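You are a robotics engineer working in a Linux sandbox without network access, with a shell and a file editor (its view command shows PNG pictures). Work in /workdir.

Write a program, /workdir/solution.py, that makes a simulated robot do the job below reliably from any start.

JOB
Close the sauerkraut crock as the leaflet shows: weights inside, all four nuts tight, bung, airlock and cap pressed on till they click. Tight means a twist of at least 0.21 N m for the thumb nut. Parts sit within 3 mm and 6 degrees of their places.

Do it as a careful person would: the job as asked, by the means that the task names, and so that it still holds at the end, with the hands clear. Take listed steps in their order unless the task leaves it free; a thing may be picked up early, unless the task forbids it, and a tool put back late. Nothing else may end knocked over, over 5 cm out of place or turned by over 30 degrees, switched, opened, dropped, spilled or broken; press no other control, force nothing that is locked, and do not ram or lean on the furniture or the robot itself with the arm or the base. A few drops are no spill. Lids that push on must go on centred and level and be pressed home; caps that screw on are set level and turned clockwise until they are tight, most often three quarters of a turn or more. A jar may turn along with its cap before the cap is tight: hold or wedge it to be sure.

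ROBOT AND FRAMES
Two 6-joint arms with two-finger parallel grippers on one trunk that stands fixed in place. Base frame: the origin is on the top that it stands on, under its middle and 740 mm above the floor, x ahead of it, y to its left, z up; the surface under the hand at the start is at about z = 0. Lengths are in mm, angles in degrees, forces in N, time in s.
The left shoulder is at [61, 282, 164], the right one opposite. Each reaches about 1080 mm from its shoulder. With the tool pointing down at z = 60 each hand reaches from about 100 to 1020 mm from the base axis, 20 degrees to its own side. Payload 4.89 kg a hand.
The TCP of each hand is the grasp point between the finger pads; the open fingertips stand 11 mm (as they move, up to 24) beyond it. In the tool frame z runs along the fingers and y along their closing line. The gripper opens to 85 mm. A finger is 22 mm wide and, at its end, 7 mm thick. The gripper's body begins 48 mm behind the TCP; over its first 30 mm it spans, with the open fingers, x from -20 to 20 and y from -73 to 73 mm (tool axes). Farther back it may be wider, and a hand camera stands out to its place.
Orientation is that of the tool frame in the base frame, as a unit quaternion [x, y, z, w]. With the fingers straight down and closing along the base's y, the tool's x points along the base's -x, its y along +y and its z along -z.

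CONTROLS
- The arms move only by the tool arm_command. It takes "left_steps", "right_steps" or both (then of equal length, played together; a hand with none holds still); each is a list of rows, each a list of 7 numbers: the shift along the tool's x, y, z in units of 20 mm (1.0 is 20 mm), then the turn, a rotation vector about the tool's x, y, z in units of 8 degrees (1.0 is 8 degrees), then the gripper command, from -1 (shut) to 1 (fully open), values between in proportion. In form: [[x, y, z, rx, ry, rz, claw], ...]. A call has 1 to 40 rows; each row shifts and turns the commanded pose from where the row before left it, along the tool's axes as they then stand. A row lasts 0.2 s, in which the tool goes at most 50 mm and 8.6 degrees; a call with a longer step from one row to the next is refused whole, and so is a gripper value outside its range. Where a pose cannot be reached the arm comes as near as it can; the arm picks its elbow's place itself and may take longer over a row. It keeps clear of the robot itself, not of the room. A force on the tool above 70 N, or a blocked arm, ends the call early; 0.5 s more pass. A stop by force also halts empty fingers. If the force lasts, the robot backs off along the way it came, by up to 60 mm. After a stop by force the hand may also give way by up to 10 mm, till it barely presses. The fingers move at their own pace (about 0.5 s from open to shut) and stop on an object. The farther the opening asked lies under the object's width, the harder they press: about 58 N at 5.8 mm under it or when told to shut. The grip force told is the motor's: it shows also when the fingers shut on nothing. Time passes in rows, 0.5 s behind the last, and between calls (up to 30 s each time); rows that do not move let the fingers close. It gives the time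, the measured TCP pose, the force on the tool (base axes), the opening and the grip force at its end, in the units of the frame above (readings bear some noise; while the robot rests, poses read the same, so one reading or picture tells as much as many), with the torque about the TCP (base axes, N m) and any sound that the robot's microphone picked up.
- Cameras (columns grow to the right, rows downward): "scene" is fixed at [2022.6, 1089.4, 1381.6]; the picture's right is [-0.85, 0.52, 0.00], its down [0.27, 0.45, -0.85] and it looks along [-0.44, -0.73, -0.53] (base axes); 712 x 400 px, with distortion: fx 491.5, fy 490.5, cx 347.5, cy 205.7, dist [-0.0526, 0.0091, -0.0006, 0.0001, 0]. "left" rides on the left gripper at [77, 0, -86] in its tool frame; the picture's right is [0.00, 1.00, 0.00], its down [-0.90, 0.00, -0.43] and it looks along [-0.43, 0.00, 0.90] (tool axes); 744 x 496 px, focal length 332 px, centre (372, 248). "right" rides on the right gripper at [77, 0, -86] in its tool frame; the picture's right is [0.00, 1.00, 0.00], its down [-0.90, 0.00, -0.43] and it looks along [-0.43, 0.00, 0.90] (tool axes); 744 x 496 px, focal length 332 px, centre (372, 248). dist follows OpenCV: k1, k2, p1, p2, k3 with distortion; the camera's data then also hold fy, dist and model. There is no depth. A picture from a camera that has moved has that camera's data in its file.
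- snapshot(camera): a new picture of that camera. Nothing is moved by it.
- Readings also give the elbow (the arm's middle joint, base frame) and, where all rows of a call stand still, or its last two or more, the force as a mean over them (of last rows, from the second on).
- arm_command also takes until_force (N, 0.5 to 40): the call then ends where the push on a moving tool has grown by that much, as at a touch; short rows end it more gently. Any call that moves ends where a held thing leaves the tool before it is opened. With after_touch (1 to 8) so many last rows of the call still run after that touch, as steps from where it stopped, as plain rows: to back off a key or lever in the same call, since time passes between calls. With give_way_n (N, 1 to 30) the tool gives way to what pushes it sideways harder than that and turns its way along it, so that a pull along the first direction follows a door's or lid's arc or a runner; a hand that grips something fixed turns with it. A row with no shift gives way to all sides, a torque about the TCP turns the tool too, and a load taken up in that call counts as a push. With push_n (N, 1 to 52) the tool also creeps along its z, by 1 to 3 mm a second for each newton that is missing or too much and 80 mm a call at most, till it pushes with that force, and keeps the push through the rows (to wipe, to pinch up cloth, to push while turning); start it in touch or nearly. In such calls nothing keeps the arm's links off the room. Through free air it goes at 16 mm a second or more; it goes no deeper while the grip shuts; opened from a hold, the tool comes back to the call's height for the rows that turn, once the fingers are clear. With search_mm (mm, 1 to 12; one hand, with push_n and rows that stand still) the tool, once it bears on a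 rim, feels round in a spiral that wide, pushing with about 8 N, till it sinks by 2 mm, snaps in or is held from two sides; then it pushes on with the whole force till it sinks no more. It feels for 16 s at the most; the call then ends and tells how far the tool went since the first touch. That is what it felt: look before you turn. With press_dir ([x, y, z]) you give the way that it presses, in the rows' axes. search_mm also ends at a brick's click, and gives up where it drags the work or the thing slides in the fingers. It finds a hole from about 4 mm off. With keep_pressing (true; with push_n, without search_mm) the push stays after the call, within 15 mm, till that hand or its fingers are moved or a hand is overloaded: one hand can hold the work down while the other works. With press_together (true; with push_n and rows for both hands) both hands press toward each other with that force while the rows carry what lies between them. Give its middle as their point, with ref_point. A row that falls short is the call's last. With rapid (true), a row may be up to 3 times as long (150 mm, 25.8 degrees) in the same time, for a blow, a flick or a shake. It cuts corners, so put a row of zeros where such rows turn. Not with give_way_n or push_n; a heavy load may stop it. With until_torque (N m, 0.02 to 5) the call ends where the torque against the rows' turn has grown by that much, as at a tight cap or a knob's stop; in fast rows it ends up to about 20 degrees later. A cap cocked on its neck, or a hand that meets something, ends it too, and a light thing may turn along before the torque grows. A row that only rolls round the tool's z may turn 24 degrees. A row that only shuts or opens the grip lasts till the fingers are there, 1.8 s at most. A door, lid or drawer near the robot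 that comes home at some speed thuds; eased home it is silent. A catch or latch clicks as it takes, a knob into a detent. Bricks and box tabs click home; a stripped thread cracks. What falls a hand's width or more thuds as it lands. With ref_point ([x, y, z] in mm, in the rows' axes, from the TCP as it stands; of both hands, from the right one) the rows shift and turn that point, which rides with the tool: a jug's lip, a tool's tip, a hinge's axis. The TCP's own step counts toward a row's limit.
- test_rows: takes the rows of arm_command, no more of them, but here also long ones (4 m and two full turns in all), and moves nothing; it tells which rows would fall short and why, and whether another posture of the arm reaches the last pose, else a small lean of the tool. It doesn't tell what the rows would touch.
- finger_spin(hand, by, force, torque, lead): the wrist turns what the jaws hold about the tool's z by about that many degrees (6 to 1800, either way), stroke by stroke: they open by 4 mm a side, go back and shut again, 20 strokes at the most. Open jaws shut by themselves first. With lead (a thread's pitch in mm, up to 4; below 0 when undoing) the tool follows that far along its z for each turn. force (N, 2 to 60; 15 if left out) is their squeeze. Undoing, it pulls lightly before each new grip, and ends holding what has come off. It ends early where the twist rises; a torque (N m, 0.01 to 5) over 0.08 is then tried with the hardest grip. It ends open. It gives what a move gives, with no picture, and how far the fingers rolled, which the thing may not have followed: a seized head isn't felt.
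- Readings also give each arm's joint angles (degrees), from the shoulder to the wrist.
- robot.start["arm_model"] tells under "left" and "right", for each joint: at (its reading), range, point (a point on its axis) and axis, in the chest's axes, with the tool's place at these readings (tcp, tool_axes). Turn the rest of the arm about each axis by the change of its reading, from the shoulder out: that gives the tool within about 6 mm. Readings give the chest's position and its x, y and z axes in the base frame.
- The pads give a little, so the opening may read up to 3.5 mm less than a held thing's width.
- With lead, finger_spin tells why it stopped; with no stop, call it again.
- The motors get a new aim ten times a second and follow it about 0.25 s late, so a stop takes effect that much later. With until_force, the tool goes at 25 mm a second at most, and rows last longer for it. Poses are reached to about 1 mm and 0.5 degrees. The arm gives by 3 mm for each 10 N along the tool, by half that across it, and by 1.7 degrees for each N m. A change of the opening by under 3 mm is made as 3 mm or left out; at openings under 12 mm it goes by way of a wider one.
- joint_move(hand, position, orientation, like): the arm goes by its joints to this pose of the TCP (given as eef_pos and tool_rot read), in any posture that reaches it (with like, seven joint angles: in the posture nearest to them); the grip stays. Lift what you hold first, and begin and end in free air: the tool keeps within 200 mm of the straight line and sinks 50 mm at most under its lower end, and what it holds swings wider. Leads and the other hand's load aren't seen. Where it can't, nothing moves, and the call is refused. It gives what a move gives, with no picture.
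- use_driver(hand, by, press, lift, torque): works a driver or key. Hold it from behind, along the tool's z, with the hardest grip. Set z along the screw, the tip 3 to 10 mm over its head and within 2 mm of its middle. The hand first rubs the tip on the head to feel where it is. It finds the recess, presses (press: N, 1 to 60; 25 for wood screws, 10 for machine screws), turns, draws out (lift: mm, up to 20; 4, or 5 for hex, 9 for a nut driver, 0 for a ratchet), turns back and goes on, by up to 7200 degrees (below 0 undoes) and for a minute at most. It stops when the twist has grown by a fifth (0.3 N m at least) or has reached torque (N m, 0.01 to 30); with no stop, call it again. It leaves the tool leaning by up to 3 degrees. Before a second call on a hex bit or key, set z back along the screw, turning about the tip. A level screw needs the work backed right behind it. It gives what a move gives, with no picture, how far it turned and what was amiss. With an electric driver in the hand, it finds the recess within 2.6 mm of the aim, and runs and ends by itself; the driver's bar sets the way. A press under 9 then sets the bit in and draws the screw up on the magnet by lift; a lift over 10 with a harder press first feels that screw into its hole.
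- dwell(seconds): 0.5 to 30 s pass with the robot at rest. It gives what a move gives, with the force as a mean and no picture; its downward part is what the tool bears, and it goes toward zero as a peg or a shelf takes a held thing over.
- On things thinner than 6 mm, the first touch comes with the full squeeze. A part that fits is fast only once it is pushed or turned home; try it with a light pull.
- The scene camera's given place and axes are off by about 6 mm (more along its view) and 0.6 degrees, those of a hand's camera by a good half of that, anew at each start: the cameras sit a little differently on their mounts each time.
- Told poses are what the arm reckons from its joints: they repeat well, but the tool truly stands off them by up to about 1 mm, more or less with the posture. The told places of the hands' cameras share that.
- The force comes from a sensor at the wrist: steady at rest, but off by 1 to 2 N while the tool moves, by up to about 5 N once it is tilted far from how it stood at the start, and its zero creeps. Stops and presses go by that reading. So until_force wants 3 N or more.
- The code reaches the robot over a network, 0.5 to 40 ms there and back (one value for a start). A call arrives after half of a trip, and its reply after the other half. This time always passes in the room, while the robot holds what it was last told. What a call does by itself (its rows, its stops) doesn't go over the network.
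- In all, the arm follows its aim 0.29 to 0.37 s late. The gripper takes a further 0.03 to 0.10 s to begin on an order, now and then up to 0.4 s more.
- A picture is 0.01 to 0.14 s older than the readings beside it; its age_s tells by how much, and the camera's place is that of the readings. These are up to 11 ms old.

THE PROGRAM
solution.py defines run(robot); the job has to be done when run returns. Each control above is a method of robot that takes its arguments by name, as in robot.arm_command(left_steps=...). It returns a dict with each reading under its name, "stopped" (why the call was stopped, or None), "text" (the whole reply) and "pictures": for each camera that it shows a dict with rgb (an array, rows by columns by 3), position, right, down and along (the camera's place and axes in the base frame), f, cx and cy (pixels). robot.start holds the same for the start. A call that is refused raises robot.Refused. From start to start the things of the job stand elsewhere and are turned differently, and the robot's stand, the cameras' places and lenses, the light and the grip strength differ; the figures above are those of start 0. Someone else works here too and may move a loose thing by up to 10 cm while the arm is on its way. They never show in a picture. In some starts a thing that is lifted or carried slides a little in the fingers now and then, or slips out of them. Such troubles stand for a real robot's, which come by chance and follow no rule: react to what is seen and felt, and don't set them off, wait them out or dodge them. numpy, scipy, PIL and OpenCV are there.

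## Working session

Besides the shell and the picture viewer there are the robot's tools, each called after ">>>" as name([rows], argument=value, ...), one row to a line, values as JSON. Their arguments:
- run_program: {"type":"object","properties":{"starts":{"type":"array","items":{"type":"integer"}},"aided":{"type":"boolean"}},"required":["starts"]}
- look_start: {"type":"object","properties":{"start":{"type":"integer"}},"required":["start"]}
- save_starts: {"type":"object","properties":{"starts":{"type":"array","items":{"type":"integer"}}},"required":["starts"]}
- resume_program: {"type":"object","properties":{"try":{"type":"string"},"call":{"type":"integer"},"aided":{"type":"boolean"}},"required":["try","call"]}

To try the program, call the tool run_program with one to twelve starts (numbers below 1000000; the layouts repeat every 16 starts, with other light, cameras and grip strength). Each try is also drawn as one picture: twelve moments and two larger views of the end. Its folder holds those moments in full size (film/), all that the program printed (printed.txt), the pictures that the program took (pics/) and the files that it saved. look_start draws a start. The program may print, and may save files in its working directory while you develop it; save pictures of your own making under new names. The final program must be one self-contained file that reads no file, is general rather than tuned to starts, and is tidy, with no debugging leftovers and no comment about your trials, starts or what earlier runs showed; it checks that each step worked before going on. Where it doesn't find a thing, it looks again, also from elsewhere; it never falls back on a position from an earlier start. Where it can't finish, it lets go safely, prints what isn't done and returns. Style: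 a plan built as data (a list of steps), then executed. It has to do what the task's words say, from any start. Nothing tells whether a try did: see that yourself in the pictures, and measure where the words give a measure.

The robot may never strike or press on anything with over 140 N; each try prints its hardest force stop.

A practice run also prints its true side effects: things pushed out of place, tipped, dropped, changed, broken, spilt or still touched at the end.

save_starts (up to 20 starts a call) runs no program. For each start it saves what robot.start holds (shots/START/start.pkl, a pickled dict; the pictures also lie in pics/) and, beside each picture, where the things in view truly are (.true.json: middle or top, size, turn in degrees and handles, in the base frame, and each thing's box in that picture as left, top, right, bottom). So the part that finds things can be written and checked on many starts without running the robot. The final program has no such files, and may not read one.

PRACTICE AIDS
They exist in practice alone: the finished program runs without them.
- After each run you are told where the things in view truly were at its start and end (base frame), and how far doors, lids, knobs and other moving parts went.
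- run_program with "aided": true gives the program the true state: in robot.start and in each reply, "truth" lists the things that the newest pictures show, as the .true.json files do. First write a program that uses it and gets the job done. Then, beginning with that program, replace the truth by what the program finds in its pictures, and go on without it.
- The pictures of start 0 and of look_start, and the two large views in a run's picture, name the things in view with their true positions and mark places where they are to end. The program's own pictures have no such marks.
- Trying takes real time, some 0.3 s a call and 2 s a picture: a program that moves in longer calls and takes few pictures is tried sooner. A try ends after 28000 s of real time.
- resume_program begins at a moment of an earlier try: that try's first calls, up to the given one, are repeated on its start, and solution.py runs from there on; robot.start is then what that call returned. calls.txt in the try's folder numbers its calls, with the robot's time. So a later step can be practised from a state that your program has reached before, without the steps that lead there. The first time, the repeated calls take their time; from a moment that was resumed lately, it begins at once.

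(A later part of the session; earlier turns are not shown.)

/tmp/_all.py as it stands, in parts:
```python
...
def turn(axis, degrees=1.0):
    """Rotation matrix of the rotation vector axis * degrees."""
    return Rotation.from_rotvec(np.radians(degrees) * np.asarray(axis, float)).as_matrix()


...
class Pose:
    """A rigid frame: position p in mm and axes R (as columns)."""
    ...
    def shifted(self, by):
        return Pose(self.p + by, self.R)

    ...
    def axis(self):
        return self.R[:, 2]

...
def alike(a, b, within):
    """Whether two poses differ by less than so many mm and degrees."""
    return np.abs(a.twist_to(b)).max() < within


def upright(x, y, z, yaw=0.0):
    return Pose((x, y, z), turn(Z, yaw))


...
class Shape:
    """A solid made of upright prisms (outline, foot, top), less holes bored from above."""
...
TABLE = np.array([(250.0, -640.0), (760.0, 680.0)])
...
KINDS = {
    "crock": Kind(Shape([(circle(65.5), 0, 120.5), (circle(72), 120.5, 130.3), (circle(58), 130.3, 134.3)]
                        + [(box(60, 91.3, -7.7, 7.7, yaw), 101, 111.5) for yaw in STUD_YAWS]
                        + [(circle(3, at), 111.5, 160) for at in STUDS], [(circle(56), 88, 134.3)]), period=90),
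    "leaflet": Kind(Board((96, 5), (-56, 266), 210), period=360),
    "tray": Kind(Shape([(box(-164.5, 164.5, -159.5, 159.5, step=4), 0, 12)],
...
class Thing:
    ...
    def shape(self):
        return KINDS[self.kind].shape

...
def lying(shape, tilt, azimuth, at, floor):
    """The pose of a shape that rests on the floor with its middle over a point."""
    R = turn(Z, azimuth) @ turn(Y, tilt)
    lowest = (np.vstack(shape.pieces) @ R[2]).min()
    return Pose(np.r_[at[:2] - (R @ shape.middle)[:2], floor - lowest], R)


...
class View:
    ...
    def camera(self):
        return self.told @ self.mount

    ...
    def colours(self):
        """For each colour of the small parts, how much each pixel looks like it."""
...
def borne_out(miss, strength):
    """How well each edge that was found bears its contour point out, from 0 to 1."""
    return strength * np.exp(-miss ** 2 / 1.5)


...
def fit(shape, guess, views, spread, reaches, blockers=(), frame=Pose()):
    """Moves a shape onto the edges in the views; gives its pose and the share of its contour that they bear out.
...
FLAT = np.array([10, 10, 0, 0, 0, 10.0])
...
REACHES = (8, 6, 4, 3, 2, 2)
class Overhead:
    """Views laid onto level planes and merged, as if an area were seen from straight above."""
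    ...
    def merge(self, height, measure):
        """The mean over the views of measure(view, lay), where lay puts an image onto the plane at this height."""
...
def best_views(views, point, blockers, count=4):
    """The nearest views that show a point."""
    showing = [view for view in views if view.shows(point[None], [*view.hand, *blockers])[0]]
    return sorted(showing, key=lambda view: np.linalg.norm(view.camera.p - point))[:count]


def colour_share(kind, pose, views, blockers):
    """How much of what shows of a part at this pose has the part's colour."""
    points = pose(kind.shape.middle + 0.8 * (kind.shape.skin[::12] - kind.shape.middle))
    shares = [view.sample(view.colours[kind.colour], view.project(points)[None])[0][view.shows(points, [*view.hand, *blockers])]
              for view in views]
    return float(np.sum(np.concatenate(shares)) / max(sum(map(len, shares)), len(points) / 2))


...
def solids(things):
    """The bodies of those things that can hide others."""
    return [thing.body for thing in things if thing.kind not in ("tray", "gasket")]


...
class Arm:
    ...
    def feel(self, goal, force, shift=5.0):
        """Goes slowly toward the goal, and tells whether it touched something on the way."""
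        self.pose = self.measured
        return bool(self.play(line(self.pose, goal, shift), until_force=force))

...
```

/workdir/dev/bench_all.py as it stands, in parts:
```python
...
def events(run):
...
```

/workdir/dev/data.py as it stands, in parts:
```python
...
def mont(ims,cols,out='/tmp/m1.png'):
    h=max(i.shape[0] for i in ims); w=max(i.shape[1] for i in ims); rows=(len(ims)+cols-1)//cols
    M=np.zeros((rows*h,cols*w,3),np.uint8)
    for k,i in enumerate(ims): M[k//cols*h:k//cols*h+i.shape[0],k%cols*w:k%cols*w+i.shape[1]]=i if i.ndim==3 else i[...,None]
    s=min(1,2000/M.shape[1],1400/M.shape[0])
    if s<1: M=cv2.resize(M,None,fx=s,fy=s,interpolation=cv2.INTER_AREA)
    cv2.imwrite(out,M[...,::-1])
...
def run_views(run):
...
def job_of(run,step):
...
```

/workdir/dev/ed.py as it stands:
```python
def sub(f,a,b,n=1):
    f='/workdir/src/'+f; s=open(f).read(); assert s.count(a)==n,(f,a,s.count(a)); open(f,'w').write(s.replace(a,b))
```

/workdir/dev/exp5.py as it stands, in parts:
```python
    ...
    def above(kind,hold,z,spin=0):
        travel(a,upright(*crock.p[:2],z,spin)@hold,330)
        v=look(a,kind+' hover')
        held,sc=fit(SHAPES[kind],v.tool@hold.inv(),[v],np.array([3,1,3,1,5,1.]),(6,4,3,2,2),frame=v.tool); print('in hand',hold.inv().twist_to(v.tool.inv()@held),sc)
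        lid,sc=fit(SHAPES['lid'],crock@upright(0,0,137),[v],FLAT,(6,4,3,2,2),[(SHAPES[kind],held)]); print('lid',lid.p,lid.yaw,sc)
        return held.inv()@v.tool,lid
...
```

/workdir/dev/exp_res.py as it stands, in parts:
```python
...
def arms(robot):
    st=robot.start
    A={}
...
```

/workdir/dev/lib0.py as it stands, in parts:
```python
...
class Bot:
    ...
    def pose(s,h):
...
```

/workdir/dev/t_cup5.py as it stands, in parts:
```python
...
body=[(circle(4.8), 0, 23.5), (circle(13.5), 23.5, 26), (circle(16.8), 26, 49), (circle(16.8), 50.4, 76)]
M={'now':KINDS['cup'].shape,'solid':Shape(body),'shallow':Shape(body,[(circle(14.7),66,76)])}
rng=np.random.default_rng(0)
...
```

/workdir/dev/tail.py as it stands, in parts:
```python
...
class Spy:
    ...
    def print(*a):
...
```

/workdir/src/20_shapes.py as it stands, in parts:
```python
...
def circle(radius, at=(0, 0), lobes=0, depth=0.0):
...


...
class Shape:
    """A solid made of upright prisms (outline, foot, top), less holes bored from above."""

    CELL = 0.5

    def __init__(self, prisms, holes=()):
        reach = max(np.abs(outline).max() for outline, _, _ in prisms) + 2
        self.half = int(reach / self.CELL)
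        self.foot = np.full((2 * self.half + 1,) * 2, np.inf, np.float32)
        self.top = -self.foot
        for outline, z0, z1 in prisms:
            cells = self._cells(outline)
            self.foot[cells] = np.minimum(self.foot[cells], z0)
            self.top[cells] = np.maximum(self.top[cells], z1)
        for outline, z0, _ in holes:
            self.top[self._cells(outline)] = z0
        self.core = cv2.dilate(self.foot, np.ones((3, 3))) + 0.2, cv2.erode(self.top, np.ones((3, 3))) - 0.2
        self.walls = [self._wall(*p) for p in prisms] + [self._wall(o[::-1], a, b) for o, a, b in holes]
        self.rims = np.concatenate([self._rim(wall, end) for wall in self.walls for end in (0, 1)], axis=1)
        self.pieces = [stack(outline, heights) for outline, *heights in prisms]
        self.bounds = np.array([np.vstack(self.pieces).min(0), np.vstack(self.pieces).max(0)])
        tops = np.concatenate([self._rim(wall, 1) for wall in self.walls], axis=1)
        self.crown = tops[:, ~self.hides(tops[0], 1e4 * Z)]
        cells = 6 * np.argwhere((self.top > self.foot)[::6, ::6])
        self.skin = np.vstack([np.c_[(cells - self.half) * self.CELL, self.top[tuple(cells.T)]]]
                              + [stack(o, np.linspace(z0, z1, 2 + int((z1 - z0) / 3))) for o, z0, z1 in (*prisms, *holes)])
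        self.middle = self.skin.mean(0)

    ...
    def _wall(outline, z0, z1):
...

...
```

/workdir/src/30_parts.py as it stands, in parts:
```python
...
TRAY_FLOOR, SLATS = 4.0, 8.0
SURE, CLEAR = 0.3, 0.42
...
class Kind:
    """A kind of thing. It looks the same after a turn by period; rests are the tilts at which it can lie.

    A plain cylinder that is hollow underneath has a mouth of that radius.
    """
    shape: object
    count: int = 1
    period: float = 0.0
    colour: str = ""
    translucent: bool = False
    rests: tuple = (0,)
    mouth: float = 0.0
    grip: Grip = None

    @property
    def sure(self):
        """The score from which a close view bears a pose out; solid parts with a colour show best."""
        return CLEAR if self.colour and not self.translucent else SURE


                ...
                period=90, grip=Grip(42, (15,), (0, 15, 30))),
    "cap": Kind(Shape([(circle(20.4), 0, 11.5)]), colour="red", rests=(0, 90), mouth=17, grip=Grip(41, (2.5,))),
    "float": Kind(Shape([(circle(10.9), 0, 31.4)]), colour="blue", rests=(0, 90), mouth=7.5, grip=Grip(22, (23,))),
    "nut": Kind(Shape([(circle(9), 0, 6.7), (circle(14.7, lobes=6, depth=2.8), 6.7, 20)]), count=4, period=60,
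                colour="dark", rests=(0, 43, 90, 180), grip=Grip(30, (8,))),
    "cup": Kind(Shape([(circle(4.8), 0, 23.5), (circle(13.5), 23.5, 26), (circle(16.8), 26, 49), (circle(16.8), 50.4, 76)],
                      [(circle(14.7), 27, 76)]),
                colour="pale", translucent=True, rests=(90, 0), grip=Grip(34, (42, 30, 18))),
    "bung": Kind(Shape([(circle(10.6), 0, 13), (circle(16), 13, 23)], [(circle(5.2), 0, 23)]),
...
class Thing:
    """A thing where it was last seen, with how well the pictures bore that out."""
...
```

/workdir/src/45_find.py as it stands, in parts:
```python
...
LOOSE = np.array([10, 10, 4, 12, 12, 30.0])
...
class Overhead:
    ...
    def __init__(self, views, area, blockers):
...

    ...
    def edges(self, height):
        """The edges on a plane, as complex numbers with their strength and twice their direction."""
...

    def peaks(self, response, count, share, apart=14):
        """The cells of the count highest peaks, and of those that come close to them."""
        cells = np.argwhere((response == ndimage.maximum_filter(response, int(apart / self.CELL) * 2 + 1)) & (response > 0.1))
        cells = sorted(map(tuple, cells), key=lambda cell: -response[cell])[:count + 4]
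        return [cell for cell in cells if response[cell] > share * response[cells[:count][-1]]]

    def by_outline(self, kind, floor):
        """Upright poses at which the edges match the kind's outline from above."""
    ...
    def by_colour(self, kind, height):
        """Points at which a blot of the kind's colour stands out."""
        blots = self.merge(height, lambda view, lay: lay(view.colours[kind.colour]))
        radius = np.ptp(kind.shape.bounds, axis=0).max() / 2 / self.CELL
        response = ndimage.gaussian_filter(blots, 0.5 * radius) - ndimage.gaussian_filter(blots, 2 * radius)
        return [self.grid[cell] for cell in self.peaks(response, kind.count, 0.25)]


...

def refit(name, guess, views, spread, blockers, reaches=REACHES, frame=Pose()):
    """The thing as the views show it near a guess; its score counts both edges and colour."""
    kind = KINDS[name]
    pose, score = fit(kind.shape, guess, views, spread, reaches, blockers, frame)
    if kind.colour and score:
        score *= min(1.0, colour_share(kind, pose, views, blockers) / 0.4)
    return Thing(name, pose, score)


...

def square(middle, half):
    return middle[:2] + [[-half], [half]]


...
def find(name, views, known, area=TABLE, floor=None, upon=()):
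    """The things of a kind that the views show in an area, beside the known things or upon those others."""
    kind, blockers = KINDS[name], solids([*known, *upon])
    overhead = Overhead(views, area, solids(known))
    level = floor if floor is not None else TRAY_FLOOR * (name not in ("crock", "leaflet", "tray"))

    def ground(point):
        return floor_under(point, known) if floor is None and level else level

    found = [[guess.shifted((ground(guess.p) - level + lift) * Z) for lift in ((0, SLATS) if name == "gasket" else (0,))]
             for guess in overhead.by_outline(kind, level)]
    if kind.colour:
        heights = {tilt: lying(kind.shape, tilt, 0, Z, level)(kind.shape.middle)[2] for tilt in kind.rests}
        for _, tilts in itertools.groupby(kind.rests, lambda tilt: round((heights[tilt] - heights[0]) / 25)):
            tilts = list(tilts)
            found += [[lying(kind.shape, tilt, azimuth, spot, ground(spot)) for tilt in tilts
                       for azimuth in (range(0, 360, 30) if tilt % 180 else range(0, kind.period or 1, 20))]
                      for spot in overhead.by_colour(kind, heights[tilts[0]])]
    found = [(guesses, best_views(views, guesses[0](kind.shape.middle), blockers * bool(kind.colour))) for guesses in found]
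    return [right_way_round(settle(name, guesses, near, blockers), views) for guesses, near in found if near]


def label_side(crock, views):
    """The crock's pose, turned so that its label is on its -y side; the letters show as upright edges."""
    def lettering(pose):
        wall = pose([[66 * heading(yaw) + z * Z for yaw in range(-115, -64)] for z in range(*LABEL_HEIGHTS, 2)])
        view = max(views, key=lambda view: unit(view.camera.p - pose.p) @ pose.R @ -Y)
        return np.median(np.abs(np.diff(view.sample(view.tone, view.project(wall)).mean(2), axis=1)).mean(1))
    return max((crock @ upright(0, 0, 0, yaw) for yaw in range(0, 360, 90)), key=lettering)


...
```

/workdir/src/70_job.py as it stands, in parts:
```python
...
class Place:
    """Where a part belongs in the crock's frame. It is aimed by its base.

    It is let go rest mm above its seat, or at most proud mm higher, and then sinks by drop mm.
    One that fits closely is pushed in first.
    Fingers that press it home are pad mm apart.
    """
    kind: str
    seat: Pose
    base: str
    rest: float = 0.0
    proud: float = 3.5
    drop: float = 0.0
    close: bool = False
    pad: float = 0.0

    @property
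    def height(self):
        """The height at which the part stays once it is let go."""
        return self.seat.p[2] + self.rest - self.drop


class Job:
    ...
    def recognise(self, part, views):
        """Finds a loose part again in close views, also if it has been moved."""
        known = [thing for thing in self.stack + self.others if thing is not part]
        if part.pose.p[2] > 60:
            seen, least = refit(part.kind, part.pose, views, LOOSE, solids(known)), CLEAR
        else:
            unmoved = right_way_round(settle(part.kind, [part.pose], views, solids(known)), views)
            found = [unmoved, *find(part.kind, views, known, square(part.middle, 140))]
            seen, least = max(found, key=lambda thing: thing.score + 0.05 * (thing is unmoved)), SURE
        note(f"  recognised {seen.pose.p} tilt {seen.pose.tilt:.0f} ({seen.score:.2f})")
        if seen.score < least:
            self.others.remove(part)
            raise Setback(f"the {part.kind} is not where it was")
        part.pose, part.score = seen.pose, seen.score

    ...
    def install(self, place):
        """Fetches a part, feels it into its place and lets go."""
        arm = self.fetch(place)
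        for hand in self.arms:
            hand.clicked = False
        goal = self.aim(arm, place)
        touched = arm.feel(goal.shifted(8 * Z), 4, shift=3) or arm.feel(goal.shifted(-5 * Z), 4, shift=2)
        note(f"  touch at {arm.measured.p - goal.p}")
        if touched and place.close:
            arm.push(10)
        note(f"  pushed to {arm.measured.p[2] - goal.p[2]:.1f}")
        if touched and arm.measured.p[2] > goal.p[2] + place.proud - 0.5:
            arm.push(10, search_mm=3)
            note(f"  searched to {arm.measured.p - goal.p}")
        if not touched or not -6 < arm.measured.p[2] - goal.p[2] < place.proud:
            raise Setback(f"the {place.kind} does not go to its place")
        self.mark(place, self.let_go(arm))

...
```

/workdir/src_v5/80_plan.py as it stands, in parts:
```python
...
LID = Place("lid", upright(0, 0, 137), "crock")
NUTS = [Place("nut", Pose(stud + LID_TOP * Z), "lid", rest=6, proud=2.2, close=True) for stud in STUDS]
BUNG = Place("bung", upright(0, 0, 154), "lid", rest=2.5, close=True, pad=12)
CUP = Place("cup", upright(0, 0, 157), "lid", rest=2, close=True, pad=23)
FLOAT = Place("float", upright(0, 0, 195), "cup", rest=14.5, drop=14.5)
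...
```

View /tmp/m1.png

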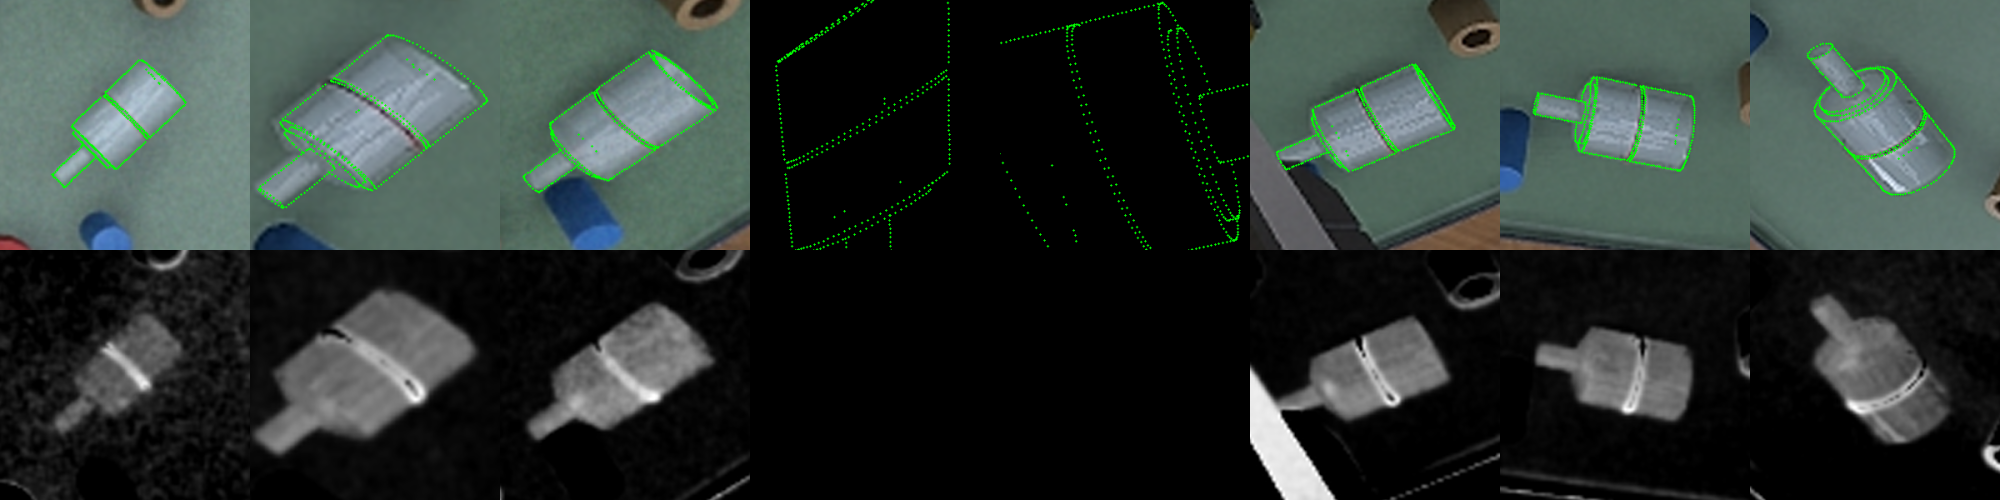

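```bash
cd /workdir/dev; export OMP_NUM_THREADS=1; cat > t_rank.py <<'EOF'
import sys; sys.argv=['','none']
exec(open('bench_all.py').read())
ims=[]
for run in sorted(glob.glob('/workdir/runs/02[15]_*')):
    run=os.path.basename(run); V=run_views(run)
    for what,step,sn,truth,kind in events(run):
        if what!='survey' or any(n not in V for n in sn): continue
        job=job_of(run,max(step,1)); views=[V[n]() for n in sn]
        for v in views[2:]: v.mount=job.arms[v.side=='right'].mount
        known=[t for t in job.stack+job.others if not KINDS[t.kind].colour]; o=Overhead(views,TABLE,solids(known)); out=f'{run[-2:]} {sn[0]:4d}'
        for name in ('cup','bung'):
            if any(t.kind==name for t in job.stack): continue
            K=KINDS[name]; p=[x for x in truth if x[0]==name][-1][1]
            blots=o.merge(p[2],lambda view,lay:lay(view.colours[K.colour])); r=np.ptp(K.shape.bounds,axis=0).max()/2/o.CELL
            R=ndimage.gaussian_filter(blots,.5*r)-ndimage.gaussian_filter(blots,2*r)
            cells=sorted(map(tuple,np.argwhere((R==ndimage.maximum_filter(R,15))&(R>0.05))),key=lambda c:-R[c])
            k=[i for i,c in enumerate(cells) if np.linalg.norm(o.grid[c]-p[:2])<20]
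            out+=f' | {name} rank {k[0] if k else None} resp {R[cells[k[0]]] if k else 0:.2f} top {R[cells[0]]:.2f}'
            if name=='cup' and (not k or k[0]>2): ims.append(np.uint8(255*np.clip(blots,0,1)))
        print(out)
mont(ims,3)
EOF
python3 t_rank.py
```

```text
33    4 | cup rank 1 resp 0.37 top 0.45 | bung rank 1 resp 0.52 top 0.53
33  401 | cup rank 0 resp 0.41 top 0.41 | bung rank 0 resp 0.55 top 0.55
33  446 | cup rank 1 resp 0.39 top 0.45 | bung rank None resp 0.00 top 0.52
33  492 | cup rank 1 resp 0.37 top 0.39 | bung rank 0 resp 0.54 top 0.54
33  538 | cup rank 0 resp 0.40 top 0.40 | bung rank 0 resp 0.55 top 0.55
33  657
34    4 | cup rank 0 resp 0.42 top 0.42 | bung rank 1 resp 0.43 top 0.49
34  542
35    4 | cup rank 0 resp 0.38 top 0.38 | bung rank 0 resp 0.53 top 0.53
35  430 | cup rank 0 resp 0.41 top 0.41
36    4 | cup rank 0 resp 0.46 top 0.46 | bung rank 1 resp 0.51 top 0.54
36  404 | cup rank 0 resp 0.47 top 0.47 | bung rank 1 resp 0.52 top 0.56
36  504 | cup rank 0 resp 0.44 top 0.44
36  555 | cup rank 0 resp 0.47 top 0.47
38    4 | cup rank 0 resp 0.36 top 0.36 | bung rank 0 resp 0.47 top 0.47
38  178 | cup rank 1 resp 0.38 top 0.38 | bung rank 1 resp 0.42 top 0.43
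38  525
38  568
38  611
38  654
39    4 | cup rank 0 resp 0.34 top 0.34 | bung rank 1 resp 0.36 top 0.43
40    4 | cup rank 0 resp 0.30 top 0.30 | bung rank 0 resp 0.49 top 0.49
40  489
40  533
40  576
42    4 | cup rank 0 resp 0.36 top 0.36 | bung rank 1 resp 0.47 top 0.47
42  413 | cup rank 0 resp 0.38 top 0.38 | bung rank 1 resp 0.47 top 0.49
43    4 | cup rank 0 resp 0.50 top 0.50 | bung rank 0 resp 0.48 top 0.48
44    4 | cup rank 3 resp 0.30 top 0.50 | bung rank 1 resp 0.47 top 0.48
44  408 | cup rank 0 resp 0.38 top 0.38 | bung rank 0 resp 0.51 top 0.51
44  534
46    4 | cup rank 0 resp 0.46 top 0.46 | bung rank 1 resp 0.36 top 0.58
46  396 | cup rank 0 resp 0.46 top 0.46 | bung rank 1 resp 0.41 top 0.57
47    4 | cup rank 0 resp 0.50 top 0.50 | bung rank 0 resp 0.47 top 0.47
47  435 | cup rank 0 resp 0.53 top 0.53
47  464 | cup rank 0 resp 0.47 top 0.47
47  493 | cup rank 0 resp 0.50 top 0.50
47  522 | cup rank 0 resp 0.53 top 0.53
48    4 | cup rank 0 resp 0.37 top 0.37 | bung rank 1 resp 0.50 top 0.55
48   75 | cup rank 0 resp 0.37 top 0.37 | bung rank 0 resp 0.49 top 0.49
48  161 | cup rank 0 resp 0.34 top 0.34 | bung rank 0 resp 0.52 top 0.52
50    4 | cup rank 0 resp 0.48 top 0.48 | bung rank 2 resp 0.46 top 0.47
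50   97 | cup rank 0 resp 0.48 top 0.48 | bung rank 0 resp 0.48 top 0.48
53    4 | cup rank 0 resp 0.45 top 0.45 | bung rank 0 resp 0.47 top 0.47
53  125 | cup rank 0 resp 0.46 top 0.46 | bung rank 1 resp 0.38 top 0.45
53  269 | cup rank 0 resp 0.45 top 0.45 | bung rank 2 resp 0.34 top 0.46
53  316 | cup rank 0 resp 0.45 top 0.45 | bung rank 0 resp 0.54 top 0.54
53  391 | cup rank 0 resp 0.47 top 0.47
53  441 | cup rank 0 resp 0.44 top 0.44
54    4 | cup rank 0 resp 0.42 top 0.42 | bung rank 1 resp 0.33 top 0.47
54   97 | cup rank 0 resp 0.45 top 0.45 | bung rank 3 resp 0.32 top 0.51
57    4 | cup rank 0 resp 0.51 top 0.51 | bung rank 1 resp 0.43 top 0.48
57  108 | cup rank 0 resp 0.50 top 0.50 | bung rank 2 resp 0.43 top 0.51
57  144 | cup rank 0 resp 0.50 top 0.50 | bung rank 1 resp 0.43 top 0.49
59    4 | cup rank 0 resp 0.45 top 0.45 | bung rank 1 resp 0.28 top 0.50
59  125 | cup rank 0 resp 0.50 top 0.50 | bung rank 4 resp 0.29 top 0.52
61    4 | cup rank 3 resp 0.27 top 0.32 | bung rank 0 resp 0.43 top 0.43
61   97 | cup rank 7 resp 0.27 top 0.56 | bung rank 2 resp 0.42 top 0.45
61  185 | cup rank 7 resp 0.23 top 0.34 | bung rank 2 resp 0.44 top 0.51
61  243 | cup rank 4 resp 0.26 top 0.31 | bung rank 0 resp 0.44 top 0.44
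63    4 | cup rank 0 resp 0.49 top 0.49 | bung rank 1 resp 0.43 top 0.46
63  113 | cup rank 0 resp 0.53 top 0.53 | bung rank 2 resp 0.44 top 0.52
63  362
```

View /tmp/m1.png

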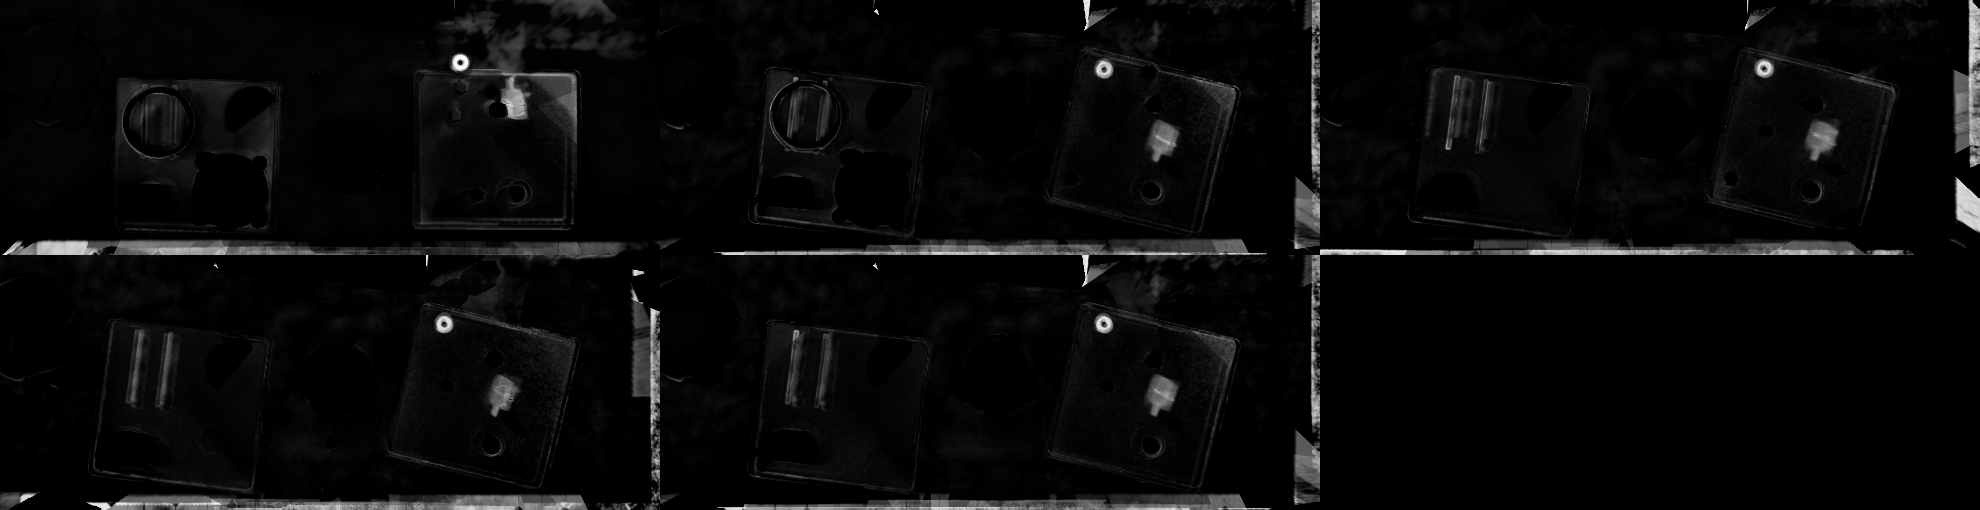

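```bash
cd /workdir/dev; export OMP_NUM_THREADS=1; python3 - <<'EOF'
from ed import sub
F='45_find.py'
sub(F,"""        response = ndimage.gaussian_filter(blots, 0.5 * radius) - ndimage.gaussian_filter(blots, 2 * radius)
""","""        response = (ndimage.gaussian_filter(blots, 0.5 * radius, mode="constant")
                    - ndimage.gaussian_filter(blots, 2 * radius, mode="nearest"))
""")
sub(F,"[:count + 4]","[:count + 5]")
S='20_shapes.py'
sub(S,'''    """A solid made of upright prisms (outline, foot, top), less holes bored from above."""''','''    """A solid made of upright prisms (outline, foot, top), less holes bored from above, whose edges may be too faint to see."""''')
sub(S,"def __init__(self, prisms, holes=()):","def __init__(self, prisms, holes=(), faint=False):")
sub(S,"+ [self._wall(o[::-1], a, b) for o, a, b in holes]","+ [self._wall(o[::-1], a, b) for o, a, b in holes if not faint]")
sub('30_parts.py',"[(circle(14.7), 27, 76)]),","[(circle(14.7), 27, 76)], faint=True),")
J='70_job.py'
sub(J,'''    It is let go rest mm above its seat, or at most proud mm higher, and then sinks by drop mm.
    One that fits closely is pushed in first.
    Fingers that press it home are pad mm apart.
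''','''    It is let go rest mm above its seat, give or take slack (lower, higher), and then sinks by drop mm.
    One that fits closely is pushed in first. Fingers that press it home are pad mm apart.
''')
sub(J,"    proud: float = 3.5\n","    slack: tuple = (5.0, 3.5)\n")
sub(J,"""        touched = arm.feel(goal.shifted(8 * Z), 4, shift=3) or arm.feel(goal.shifted(-5 * Z), 4, shift=2)
""","""        lowest, highest = goal.shifted(-place.slack[0] * Z), goal.shifted(place.slack[1] * Z)
        touched = arm.feel(goal.shifted(8 * Z), 4, shift=3) or arm.feel(lowest, 4, shift=2)
""")
sub(J,"arm.measured.p[2] > goal.p[2] + place.proud - 0.5","arm.measured.p[2] > highest.p[2] - 0.5")
sub(J,"not -6 < arm.measured.p[2] - goal.p[2] < place.proud","not lowest.p[2] < arm.measured.p[2] < highest.p[2]")
L='80_plan.py'
sub(L,"rest=6, proud=2.2,","rest=6, slack=(4.5, 2.2),")
sub(L,'"lid", rest=2, close=True, pad=23','"lid", rest=1, slack=(9, 4), close=True, pad=23')
EOF
python3 t_rank.py | awk '{print $1,$2,$6,$15}' | tr '\n' ';'; echo; sed -i "s/'solid':Shape(body),'shallow':Shape(body,\[(circle(14.7),66,76)\])/'solid':Shape(body)/" t_cup5.py; python3 t_cup5.py | grep -E "look   [23]"
```

```text
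33 4 1 resp;33 401 0 resp;33 446 1 resp;33 492 1 resp;33 538 0 resp;33 657  ;34 4 0 resp;34 542  ;35 4 0 resp;35 430 0 ;36 4 0 resp;36 404 0 resp;36 504 0 ;36 555 0 ;38 4 0 resp;38 178 1 resp;38 525  ;38 568  ;38 611  ;38 654  ;39 4 0 resp;40 4 0 resp;40 489  ;40 533  ;40 576  ;42 4 0 resp;42 413 0 resp;43 4 0 resp;44 4 3 resp;44 408 0 resp;44 534  ;46 4 0 resp;46 396 0 resp;47 4 0 resp;47 435 0 ;47 464 0 ;47 493 0 ;47 522 0 ;48 4 0 resp;48 75 0 resp;48 161 0 resp;50 4 0 resp;50 97 0 resp;53 4 0 resp;53 125 0 resp;53 269 0 resp;53 316 0 resp;53 391 0 ;53 441 0 ;54 4 0 resp;54 97 0 resp;57 4 0 resp;57 108 0 resp;57 144 0 resp;59 4 0 resp;59 125 0 resp;61 4 3 resp;61 97 7 resp;61 185 7 resp;61 243 4 resp;63 4 0 resp;63 113 0 resp;63 362  ;
33 look   35 | now 0.57 0.59 dz  0.0 -0.8 null 0.34 | solid 0.58 0.60 dz  0.0 -0.8 null 0.34 
34 look   22 | now 0.50 0.48 dz  0.1 -0.1 null 0.22 | solid 0.54 0.52 dz  0.1 -0.1 null 0.09 
53 look   27 | now 0.46 0.38 dz -1.8  0.7 null 0.24 | solid 0.48 0.39 dz -1.8  0.7 null 0.24 
61 look   23 | now 0.53 0.56 dz -0.1  0.0 null 0.33 | solid 0.57 0.60 dz -0.1  0.0 null 0.17 
63 look   22 | now 0.40 0.49 dz -0.1  0.2 null 0.17 | solid 0.49 0.53 dz -0.2  0.2 null 0.16 
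```

```bash
cd /workdir/dev; export OMP_NUM_THREADS=1; (python3 bench_all.py survey 025_start{48,53,54,57} > /tmp/a1.txt 2>&1; python3 bench_all.py rec 025_start{48,53,54,57} >> /tmp/a1.txt 2>&1 ) & (python3 bench_all.py survey 025_start{61,63,50,59} > /tmp/a2.txt 2>&1; python3 bench_all.py rec 025_start{61,63,50,59} >> /tmp/a2.txt 2>&1); wait; cat /tmp/a1.txt /tmp/a2.txt
```

```text
start48 4 25s [] 
start48 75 23s [] 
start48 161 25s ['float e=1 tilt 90/88 s=0.77'] 
start53 4 25s ['bung e=1 tilt 68/68 s=0.52'] 
start53 125 22s ['nut e=3 tilt 43/43 s=0.59', 'BAD bung e=6 tilt 68/180 s=0.37'] 
start53 269 20s ['BAD bung e=5 tilt 180/180 s=0.32'] 
start53 316 16s ['BAD bung e=4 tilt 68/90 s=0.33'] 
start53 391 5s [] 
start53 441 9s [] 
start54 4 20s [] 
start54 97 18s [] 
start57 4 27s ['nut e=1 tilt 43/43 s=0.55', 'BAD cup e=24 tilt 90/90 s=0.43'] 
start57 108 31s ['nut e=0 tilt 43/43 s=0.60', 'BAD cup e=25 tilt 90/90 s=0.50'] 
start57 144 24s ['nut e=0 tilt 43/43 s=0.63', 'BAD cup e=25 tilt 90/90 s=0.48'] 
start48 369 float e=1 tilt 90/88 s=0.75 [-0.7 -0.7  0. ]
start48 373 float e=0 tilt 89/88 s=0.85 [-0.7 -0.7  0. ]
start53 104 bung e=0 tilt 68/68 s=0.76 [-0.9  0.1  0.4]
start53 199 nut e=2 tilt 45/43 s=0.83 [-0.3 -0.7  0.7]
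start53 203 BAD nut e=3 tilt 20/43 s=0.63 [-0.1 -0.3  0.9]
start53 255 BAD bung e=1 tilt 0/180 s=0.38 [ 0. -0.  1.]
start53 291 bung e=1 tilt 180/180 s=0.58 [-0.  0. -1.]
start53 308 BAD bung e=24 tilt 90/180 s=0.24 [ 0.1  1.  -0. ]
start53 338 BAD bung e=105 tilt 90/180 s=0.37 [-0. -1. -0.]
start53 342 BAD bung e=68 tilt 90/180 s=0.27 [ 0.1  1.  -0. ]
start53 383 BAD cup e=10 tilt 90/90 s=0.27 [-0.9  0.4 -0. ]
start53 413 BAD cup e=95 tilt 0/90 s=0.20 [ 0. -0.  1.]
start53 463 BAD cup e=50 tilt 90/89 s=0.09 [0.1 1.  0. ]
start57 244 nut e=1 tilt 43/43 s=0.63 [ 0.  -0.7  0.7]
start61 4 23s [] 
start61 97 24s ['BAD nut e=6 tilt 5/180 s=0.54'] 
start61 185 25s ['BAD nut e=5 tilt 4/180 s=0.47'] 
start61 243 27s [] MISSING nut
start63 4 28s [] 
start63 113 26s ['float e=2 tilt 90/89 s=0.73'] 
start63 362 3s ['float e=1 tilt 90/89 s=0.73'] 
start50 4 24s ['BAD cup e=26 tilt 90/90 s=0.49'] 
start50 97 24s [] 
start59 4 23s ['cup e=0 tilt 90/90 s=0.42'] 
start59 125 28s ['float e=2 tilt 90/89 s=0.63', 'nut e=1 tilt 90/90 s=0.60'] 
start61 235 BAD nut e=253 tilt 0/0 s=0.00 [-0. -0.  1.]
start61 265 BAD nut e=2 tilt 0/180 s=0.51 [-0. -0.  1.]
start63 283 BAD cup e=27 tilt 90/90 s=0.22 [-1.   0.1 -0. ]
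start63 325 float e=2 tilt 90/89 s=0.75 [-1.   0.1  0. ]
start63 342 float e=2 tilt 90/89 s=0.73 [0. 1. 0.]
start63 346 float e=2 tilt 90/89 s=0.80 [0. 1. 0.]
start63 350 float e=1 tilt 90/89 s=0.75 [0. 1. 0.]
start63 354 float e=2 tilt 90/89 s=0.80 [0. 1. 0.]
start63 384 float e=2 tilt 90/89 s=0.75 [0. 1. 0.]
start63 388 float e=2 tilt 90/89 s=0.82 [0. 1. 0.]
start63 405 float e=1 tilt 90/89 s=0.77 [-1. -0.  0.]
start59 147 nut e=1 tilt 90/90 s=0.73 [ 1.  -0.2 -0. ]
start59 335 float e=1 tilt 90/89 s=0.79 [ 0.  1. -0.]
```

```bash
cd /workdir/dev; export OMP_NUM_THREADS=1; cat > t_diag.py <<'EOF'
import sys; sys.argv=['','none']
exec(open('bench_all.py').read())
import dataclasses
def get(run,n0):
    V=run_views(run)
    for what,step,sn,truth,kind in events(run):
        if sn[0]==n0:
            job=job_of(run,max(step,1)); views=[V[n]() for n in sn]
            if what=='survey':
                for v in views[2:]: v.mount=job.arms[v.side=='right'].mount
            return job,views
CASES=[('025_start57',4,'cup',(537,466),90),('025_start57',108,'cup',(537,466),90),('025_start50',4,'cup',(466,376),90),('025_start59',4,'cup',(494,512),90),('025_start61',97,'nut',(511,255),180),('025_start61',243,'nut',(511,255),180),('025_start61',265,'nut',(511,255),180),
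 ('025_start53',125,'bung',(540,291),180),('025_start53',255,'bung',(540,291),180),('025_start53',316,'bung',(541,297),90),('025_start53',308,'bung',(541,297),90),('025_start53',338,'bung',(541,297),90),('025_start53',342,'bung',(541,297),90),('025_start53',203,'nut',(597,333),43)]
if __name__=='__main__':
  for run,n0,name,at,tilt in CASES:
    job,views=get(run,n0); K=KINDS[name]; at=np.array(at+(15,),float); known=[t for t in job.stack+job.others if not KINDS[t.kind].colour]; B=solids(known); near=best_views(views,at,B); out=[]
    for t in K.rests:
        R=[]
        for az in (range(0,360,15) if t%180 else range(0,K.period or 1,15)):
            g=lying(K.shape,t,az,at,4); g=g.shifted((at-g(K.shape.bounds.mean(0)))*[1,1,0])
            for gg in ([g] if name!='cup' else [g,g.shifted(12*g.axis),g.shifted(-12*g.axis)]):
                p,s=fit(K.shape,gg,near,FLAT,REACHES,B); R.append((s,colour_share(K,p,near,B),p))
        R.sort(key=lambda r:-r[0]); s,c,p=R[0]; out.append(f'{t}: {s:.2f} c{c:.2f}')
        if name=='cup' and t==90:
            s2,c2,p2=next(r for r in R if r[2].axis@p.axis<0); out.append(f'e {np.linalg.norm((p(K.shape.bounds.mean(0))-at)[:2]):.0f} rev {s2:.2f} c{c2:.2f}')
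    print(run[-2:],n0,name,tilt,' | '.join(out),flush=True)
EOF
python3 t_diag.py
```

```text
57 4 cup 90 90: 0.41 c0.82 | e 1 rev 0.31 c0.81 | 0: 0.20 c0.54
57 108 cup 90 90: 0.46 c0.84 | e 1 rev 0.45 c0.83 | 0: 0.23 c0.44
50 4 cup 90 90: 0.46 c0.82 | e 1 rev 0.32 c0.59 | 0: 0.26 c0.52
59 4 cup 90 90: 0.42 c0.79 | e 1 rev 0.32 c0.62 | 0: 0.22 c0.59
61 97 nut 180 0: 0.51 c0.22 | 43: 0.42 c0.14 | 90: 0.48 c0.19 | 180: 0.82 c0.22
61 243 nut 180 0: 0.48 c0.21 | 43: 0.46 c0.16 | 90: 0.44 c0.14 | 180: 0.81 c0.21
61 265 nut 180 0: 0.71 c0.28 | 43: 0.53 c0.30 | 90: 0.42 c0.25 | 180: 0.84 c0.23
53 125 bung 180 0: 0.35 c0.44 | 68: 0.39 c0.42 | 90: 0.38 c0.39 | 180: 0.59 c0.46
53 255 bung 180 0: 0.39 c0.41 | 68: 0.28 c0.38 | 90: 0.33 c0.40 | 180: 0.56 c0.53
53 316 bung 90 0: 0.26 c0.50 | 68: 0.33 c0.60 | 90: 0.47 c0.58 | 180: 0.25 c0.47
53 308 bung 90 0: 0.29 c0.07 | 68: 0.54 c0.11 | 90: 0.73 c0.11 | 180: 0.26 c0.13
53 338 bung 90 0: 0.23 c0.44 | 68: 0.38 c0.55 | 90: 0.61 c0.54 | 180: 0.20 c0.45
53 342 bung 90 0: 0.23 c0.25 | 68: 0.45 c0.36 | 90: 0.64 c0.37 | 180: 0.23 c0.30
53 203 nut 43 0: 0.51 c0.88 | 43: 0.48 c0.89 | 90: 0.35 c0.89 | 180: 0.37 c0.90
```

```bash
cd /workdir/dev; export OMP_NUM_THREADS=1; cat > t_diag2.py <<'EOF'
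exec(open('t_diag.py').read().split("if __name__")[0])
body=[(circle(4.8), 0, 23.5), (circle(13.5), 23.5, 26), (circle(16.8), 26, 49), (circle(16.8), 50.4, 76)]
one=[(circle(4.8), 0, 23.5), (circle(16.8), 25, 49.7), (circle(16.8), 49.7, 76)]
H=[(circle(14.7),27,76)]
M={'hole':Shape(body,H),'faint':Shape(body,H,True),'lean':Shape([(circle(4.8), 0, 25), (circle(16.8), 25, 49), (circle(16.8), 50.4, 76)],H,True)}
for run in sorted(glob.glob('/workdir/runs/02[15]_*')):
    run=os.path.basename(run); job,near=get(run,4); cup=[t for t in job.others if t.kind=='cup']
    if not cup: continue
    cup=cup[0]; B=solids([t for t in job.stack+job.others if not KINDS[t.kind].colour]); near=best_views(near,cup.middle,B); out=run[-2:]
    for k,sh in M.items():
        a=max(fit(sh,cup.pose.shifted(d*cup.pose.axis),near,FLAT,REACHES,B)[1] for d in (-3,0,3))
        b=max(fit(sh,cup.pose@Pose((102+d)*Z,turn(X,180)),near,FLAT,REACHES,B)[1] for d in (-6,-3,0,3))
        out+=f' | {k} {a:.2f} {b:.2f} ({a-b:.2f})'
    print(out,flush=True)
EOF
python3 t_diag2.py
```

```text
33 | hole 0.64 0.52 (0.13) | faint 0.65 0.54 (0.11) | lean 0.68 0.57 (0.11)
34 | hole 0.50 0.44 (0.07) | faint 0.51 0.47 (0.04) | lean 0.57 0.48 (0.08)
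35 | hole 0.54 0.44 (0.11) | faint 0.54 0.46 (0.08) | lean 0.56 0.46 (0.10)
36 | hole 0.52 0.44 (0.08) | faint 0.52 0.45 (0.07) | lean 0.54 0.47 (0.07)
38 | hole 0.39 0.33 (0.07) | faint 0.41 0.35 (0.05) | lean 0.44 0.36 (0.08)
39 | hole 0.46 0.38 (0.08) | faint 0.46 0.38 (0.08) | lean 0.45 0.38 (0.07)
40 | hole 0.57 0.49 (0.08) | faint 0.58 0.50 (0.08) | lean 0.59 0.54 (0.06)
42 | hole 0.56 0.48 (0.08) | faint 0.56 0.48 (0.08) | lean 0.58 0.48 (0.09)
43 | hole 0.74 0.55 (0.20) | faint 0.73 0.55 (0.18) | lean 0.74 0.60 (0.14)
44 | hole 0.47 0.44 (0.02) | faint 0.45 0.44 (0.01) | lean 0.49 0.43 (0.06)
46 | hole 0.55 0.44 (0.11) | faint 0.57 0.44 (0.13) | lean 0.56 0.47 (0.09)
47 | hole 0.58 0.50 (0.08) | faint 0.57 0.50 (0.07) | lean 0.58 0.52 (0.06)
48 | hole 0.55 0.47 (0.07) | faint 0.55 0.53 (0.02) | lean 0.60 0.49 (0.11)
50 | hole 0.46 0.46 (0.00) | faint 0.46 0.49 (-0.03) | lean 0.51 0.48 (0.03)
53 | hole 0.56 0.44 (0.12) | faint 0.57 0.44 (0.12) | lean 0.57 0.47 (0.10)
54 | hole 0.45 0.38 (0.08) | faint 0.46 0.41 (0.05) | lean 0.51 0.43 (0.08)
57 | hole 0.41 0.40 (0.01) | faint 0.41 0.43 (-0.02) | lean 0.46 0.44 (0.02)
59 | hole 0.42 0.32 (0.10) | faint 0.42 0.34 (0.09) | lean 0.44 0.36 (0.08)
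61 | hole 0.50 0.41 (0.09) | faint 0.52 0.41 (0.10) | lean 0.51 0.42 (0.09)
63 | hole 0.52 0.42 (0.10) | faint 0.53 0.44 (0.09) | lean 0.55 0.45 (0.10)
```

```bash
cd /workdir/dev; export OMP_NUM_THREADS=1; python3 - <<'EOF'
from ed import sub
P='30_parts.py'
sub(P,'''    A plain cylinder that is hollow underneath has a mouth of that radius.
''','''    A round part that looks much the same end for end is told by its foot: a mouth or stem (radius, length).
''')
sub(P,"    mouth: float = 0.0\n","    foot: tuple = ()\n")
sub(P,"mouth=17,","foot=(17, 1),")
sub(P,"mouth=7.5,","foot=(7.5, 1),")
sub(P,'''Shape([(circle(4.8), 0, 23.5), (circle(13.5), 23.5, 26), (circle(16.8), 26, 49), (circle(16.8), 50.4, 76)],''','''Shape([(circle(4.8), 0, 25), (circle(16.8), 25, 49), (circle(16.8), 50.4, 76)],''')
sub(P,'translucent=True, rests=(90, 0), ','translucent=True, rests=(90, 0), foot=(4.8, 23.5), ')
F='45_find.py'
s=open('/workdir/src/'+F).read()
a=s.index('def refit('); b=s.index('def square(')
sub(F,s[a:b],'''def tinted(thing, views, blockers):
    """The thing, with a lower score if it lacks its colour."""
    kind = KINDS[thing.kind]
    if kind.colour and thing.score:
        thing.score *= np.sqrt(min(1.0, colour_share(kind, thing.pose, views, blockers) / 0.4))
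    return thing


def refit(name, guess, views, spread, blockers, reaches=REACHES):
    return Thing(name, *fit(KINDS[name].shape, guess, views, spread, reaches, blockers))


def settle(name, guesses, views, blockers, spread=FLAT):
    """The best of several resting poses, fitted; it leaves its resting tilt and height only where that shows clearly."""
    rough = sorted((refit(name, guess, views, spread, blockers, (7, 5, 3)) for guess in guesses), key=score_of)
    flat = max((refit(name, thing.pose, views, spread, blockers) for thing in rough[-3:]), key=score_of)
    free = refit(name, flat.pose, views, LOOSE, blockers) if KINDS[name].grip else flat
    return tinted(free if free.score > flat.score + 0.1 and not alike(free.pose, flat.pose, 4) else flat, views, blockers)


def right_way_round(part, views, blockers):
    """The part, turned end for end if the views rather show its foot at the other end."""
    if not KINDS[part.kind].foot:
        return part
    (radius, length), (outer, _, height) = KINDS[part.kind].foot, part.shape.bounds[1]
    foot, flipped = Shape([(circle(radius), 0, length)]), part.pose @ Pose((height + int(length - 1)) * Z, turn(X, 180))

    def foot_shows(pose):
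        evidence = 0.1 * pose.axis[2]
        for view in views:
            ray = view.camera.p - pose.p
            clear = (outer - radius) * -(ray @ pose.axis) + (length - 1) * np.linalg.norm(np.cross(ray, pose.axis))
            *_, miss, strength = view.edges(foot, pose, 2, [*view.hand, *blockers, (part.shape, pose)])
            support = np.sum(borne_out(miss, strength) - SURE) / (len(miss) + 6)
            evidence += support * np.clip(clear * view.f / (ray @ ray) - 1.4, 0, 1.5)
        return evidence

    if foot_shows(flipped) > foot_shows(part.pose):
        return settle(part.kind, [flipped], best_views(views, part.middle, blockers) or views, blockers)
    return part


def restings(kind, tilts, spot, floor, spins=(0,)):
    """Poses in which a part may rest at a spot."""
    return [lying(kind.shape, tilt, azimuth, spot, floor) @ upright(0, 0, 0, spin) for tilt in tilts
            for azimuth in (range(0, 360, 30) if tilt % 180 else (0,))
            for spin in (spins if tilt % 180 else range(0, kind.period or 1, 20))]


''')
a=s.index('    found = [[guess.shifted('); b=s.index('def label_side')
sub(F,s[a:b],'''    def seen(guesses):
        near = best_views(views, guesses[0](kind.shape.middle), blockers * bool(kind.colour))
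        return settle(name, guesses, near, blockers) if near else Thing(name, guesses[0], 0.0)

    found = [seen([guess.shifted((ground(guess.p) - level + lift) * Z) for lift in ((0, SLATS) if name == "gasket" else (0,))])
             for guess in overhead.by_outline(kind, level)]
    if kind.colour:
        heights = {tilt: lying(kind.shape, tilt, 0, Z, level)(kind.shape.middle)[2] for tilt in kind.rests}
        for _, tilts in itertools.groupby(kind.rests, lambda tilt: round((heights[tilt] - heights[0]) / 25)):
            tilts = list(tilts)
            found += [seen(restings(kind, tilts, spot, ground(spot))) for spot in overhead.by_colour(kind, heights[tilts[0]])]
        doubtful = [thing for thing in sorted(found, key=score_of)[-kind.count - 2:] if 0.2 < thing.score < 0.68]
        found += [seen(restings(kind, kind.rests, thing.middle, ground(thing.middle), range(0, kind.period or 1, 20)))
                  for thing in doubtful]
    return [right_way_round(thing, views, blockers) for thing in found if thing.score > 0.15]


''')
J='70_job.py'
sub(J,"refit(part.kind, part.pose, views, LOOSE, solids(known)), CLEAR","tinted(refit(part.kind, part.pose, views, LOOSE, solids(known)), views, solids(known)), CLEAR")
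sub(J,"right_way_round(settle(part.kind, [part.pose], views, solids(known)), views)","right_way_round(settle(part.kind, [part.pose], views, solids(known)), views, solids(known))")
EOF
sed -i "s/'solid':Shape(body)/'hole':Shape(body,[(circle(14.7),27,76)])/" t_cup5.py; python3 t_cup5.py &
(python3 bench_all.py survey 025_start{53,57,61,50} > /tmp/a1.txt 2>&1 ) ; wait; cat /tmp/a1.txt
```

```text
33 look   36 | now 0.55 0.64 dz  0.0  0.3 null 0.39 | hole 0.51 0.63 dz -0.0 -0.2 null 0.30 
34 look   22 | now 0.54 0.52 dz  0.1 -0.1 null 0.09 | hole 0.43 0.41 dz  0.2 -0.1 null 0.18 
35 look   79 | now 0.57 0.61 dz -0.0  0.0 null 0.20 | hole 0.62 0.61 dz  0.0  0.1 null 0.19 
36 look   79 | now 0.71 0.65 dz -0.0  0.1 null 0.20 | hole 0.75 0.60 dz -0.0  0.1 null 0.20 
38 look   92 | now 0.63 0.60 dz -0.0 -0.1 null 0.26 | hole 0.66 0.60 dz -0.0 -0.0 null 0.25 
39 look   78 | now 0.72 0.72 dz -0.0 -0.0 null 0.21 | hole 0.73 0.74 dz  0.0 -0.1 null 0.20 
40 look   78 | now 0.62 0.62 dz -0.0 -0.0 null 0.20 | hole 0.67 0.67 dz  0.0 -0.0 null 0.18 
42 look   94 | now 0.58 0.56 dz  0.0  0.1 null 0.28 | hole 0.62 0.55 dz -0.0  0.0 null 0.30 
43 look   79 | now 0.74 0.61 dz -0.0  0.3 null 0.26 | hole 0.79 0.69 dz  0.0  0.4 null 0.27 
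44 look   87 | now 0.61 0.61 dz  0.2  0.2 null 0.30 | hole 0.52 0.55 dz  0.0  0.0 null 0.34 
46 look   80 | now 0.56 0.65 dz -0.1 -0.0 null 0.25 | hole 0.56 0.65 dz  0.0 -0.0 null 0.26 
48 look   79 | now 0.65 0.69 dz -0.0  0.0 null 0.25 | hole 0.68 0.73 dz  0.0  0.0 null 0.29 
50 look   97 | now 0.59 0.64 dz  0.1  0.0 null 0.30 | hole 0.59 0.65 dz  0.0 -0.0 null 0.27 
53 look   27 | now 0.46 0.40 dz -1.1  1.1 null 0.25 | hole 0.38 0.34 dz -0.4  0.9 null 0.15 
54 look   80 | now 0.55 0.64 dz -0.0 -0.0 null 0.26 | hole 0.61 0.67 dz  0.0 -0.0 null 0.25 
57 look   79 | now 0.60 0.63 dz -0.1 -0.0 null 0.24 | hole 0.61 0.58 dz -0.0 -0.0 null 0.19 
59 look   80 | now 0.69 0.64 dz -0.0 -0.0 null 0.29 | hole 0.73 0.68 dz  0.0 -0.1 null 0.30 
61 look   23 | now 0.57 0.59 dz -0.1  0.0 null 0.18 | hole 0.46 0.49 dz -0.0  0.1 null 0.27 
63 look   22 | now 0.44 0.55 dz -0.2  0.3 null 0.16 | hole 0.42 0.41 dz  0.0  0.1 null 0.19 
start53 4 40s ['bung e=1 tilt 68/68 s=0.53'] 
start53 125 38s ['bung e=2 tilt 180/180 s=0.59', 'nut e=3 tilt 43/43 s=0.59'] 
start53 269 20s ['BAD bung e=5 tilt 180/180 s=0.32'] 
start53 316 20s ['bung e=2 tilt 90/90 s=0.47'] 
start53 391 9s [] 
start53 441 9s [] 
start57 4 36s ['nut e=1 tilt 43/43 s=0.55'] 
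start57 108 34s ['nut e=0 tilt 43/43 s=0.60'] 
start57 144 29s ['nut e=0 tilt 43/43 s=0.63'] 
start61 4 29s [] 
start61 97 25s ['BAD nut e=6 tilt 5/180 s=0.65'] 
start61 185 38s ['BAD nut e=5 tilt 4/180 s=0.60'] 
start61 243 40s ['BAD nut e=6 tilt 0/180 s=0.39'] 
start50 4 33s [] 
start50 97 24s [] 
```

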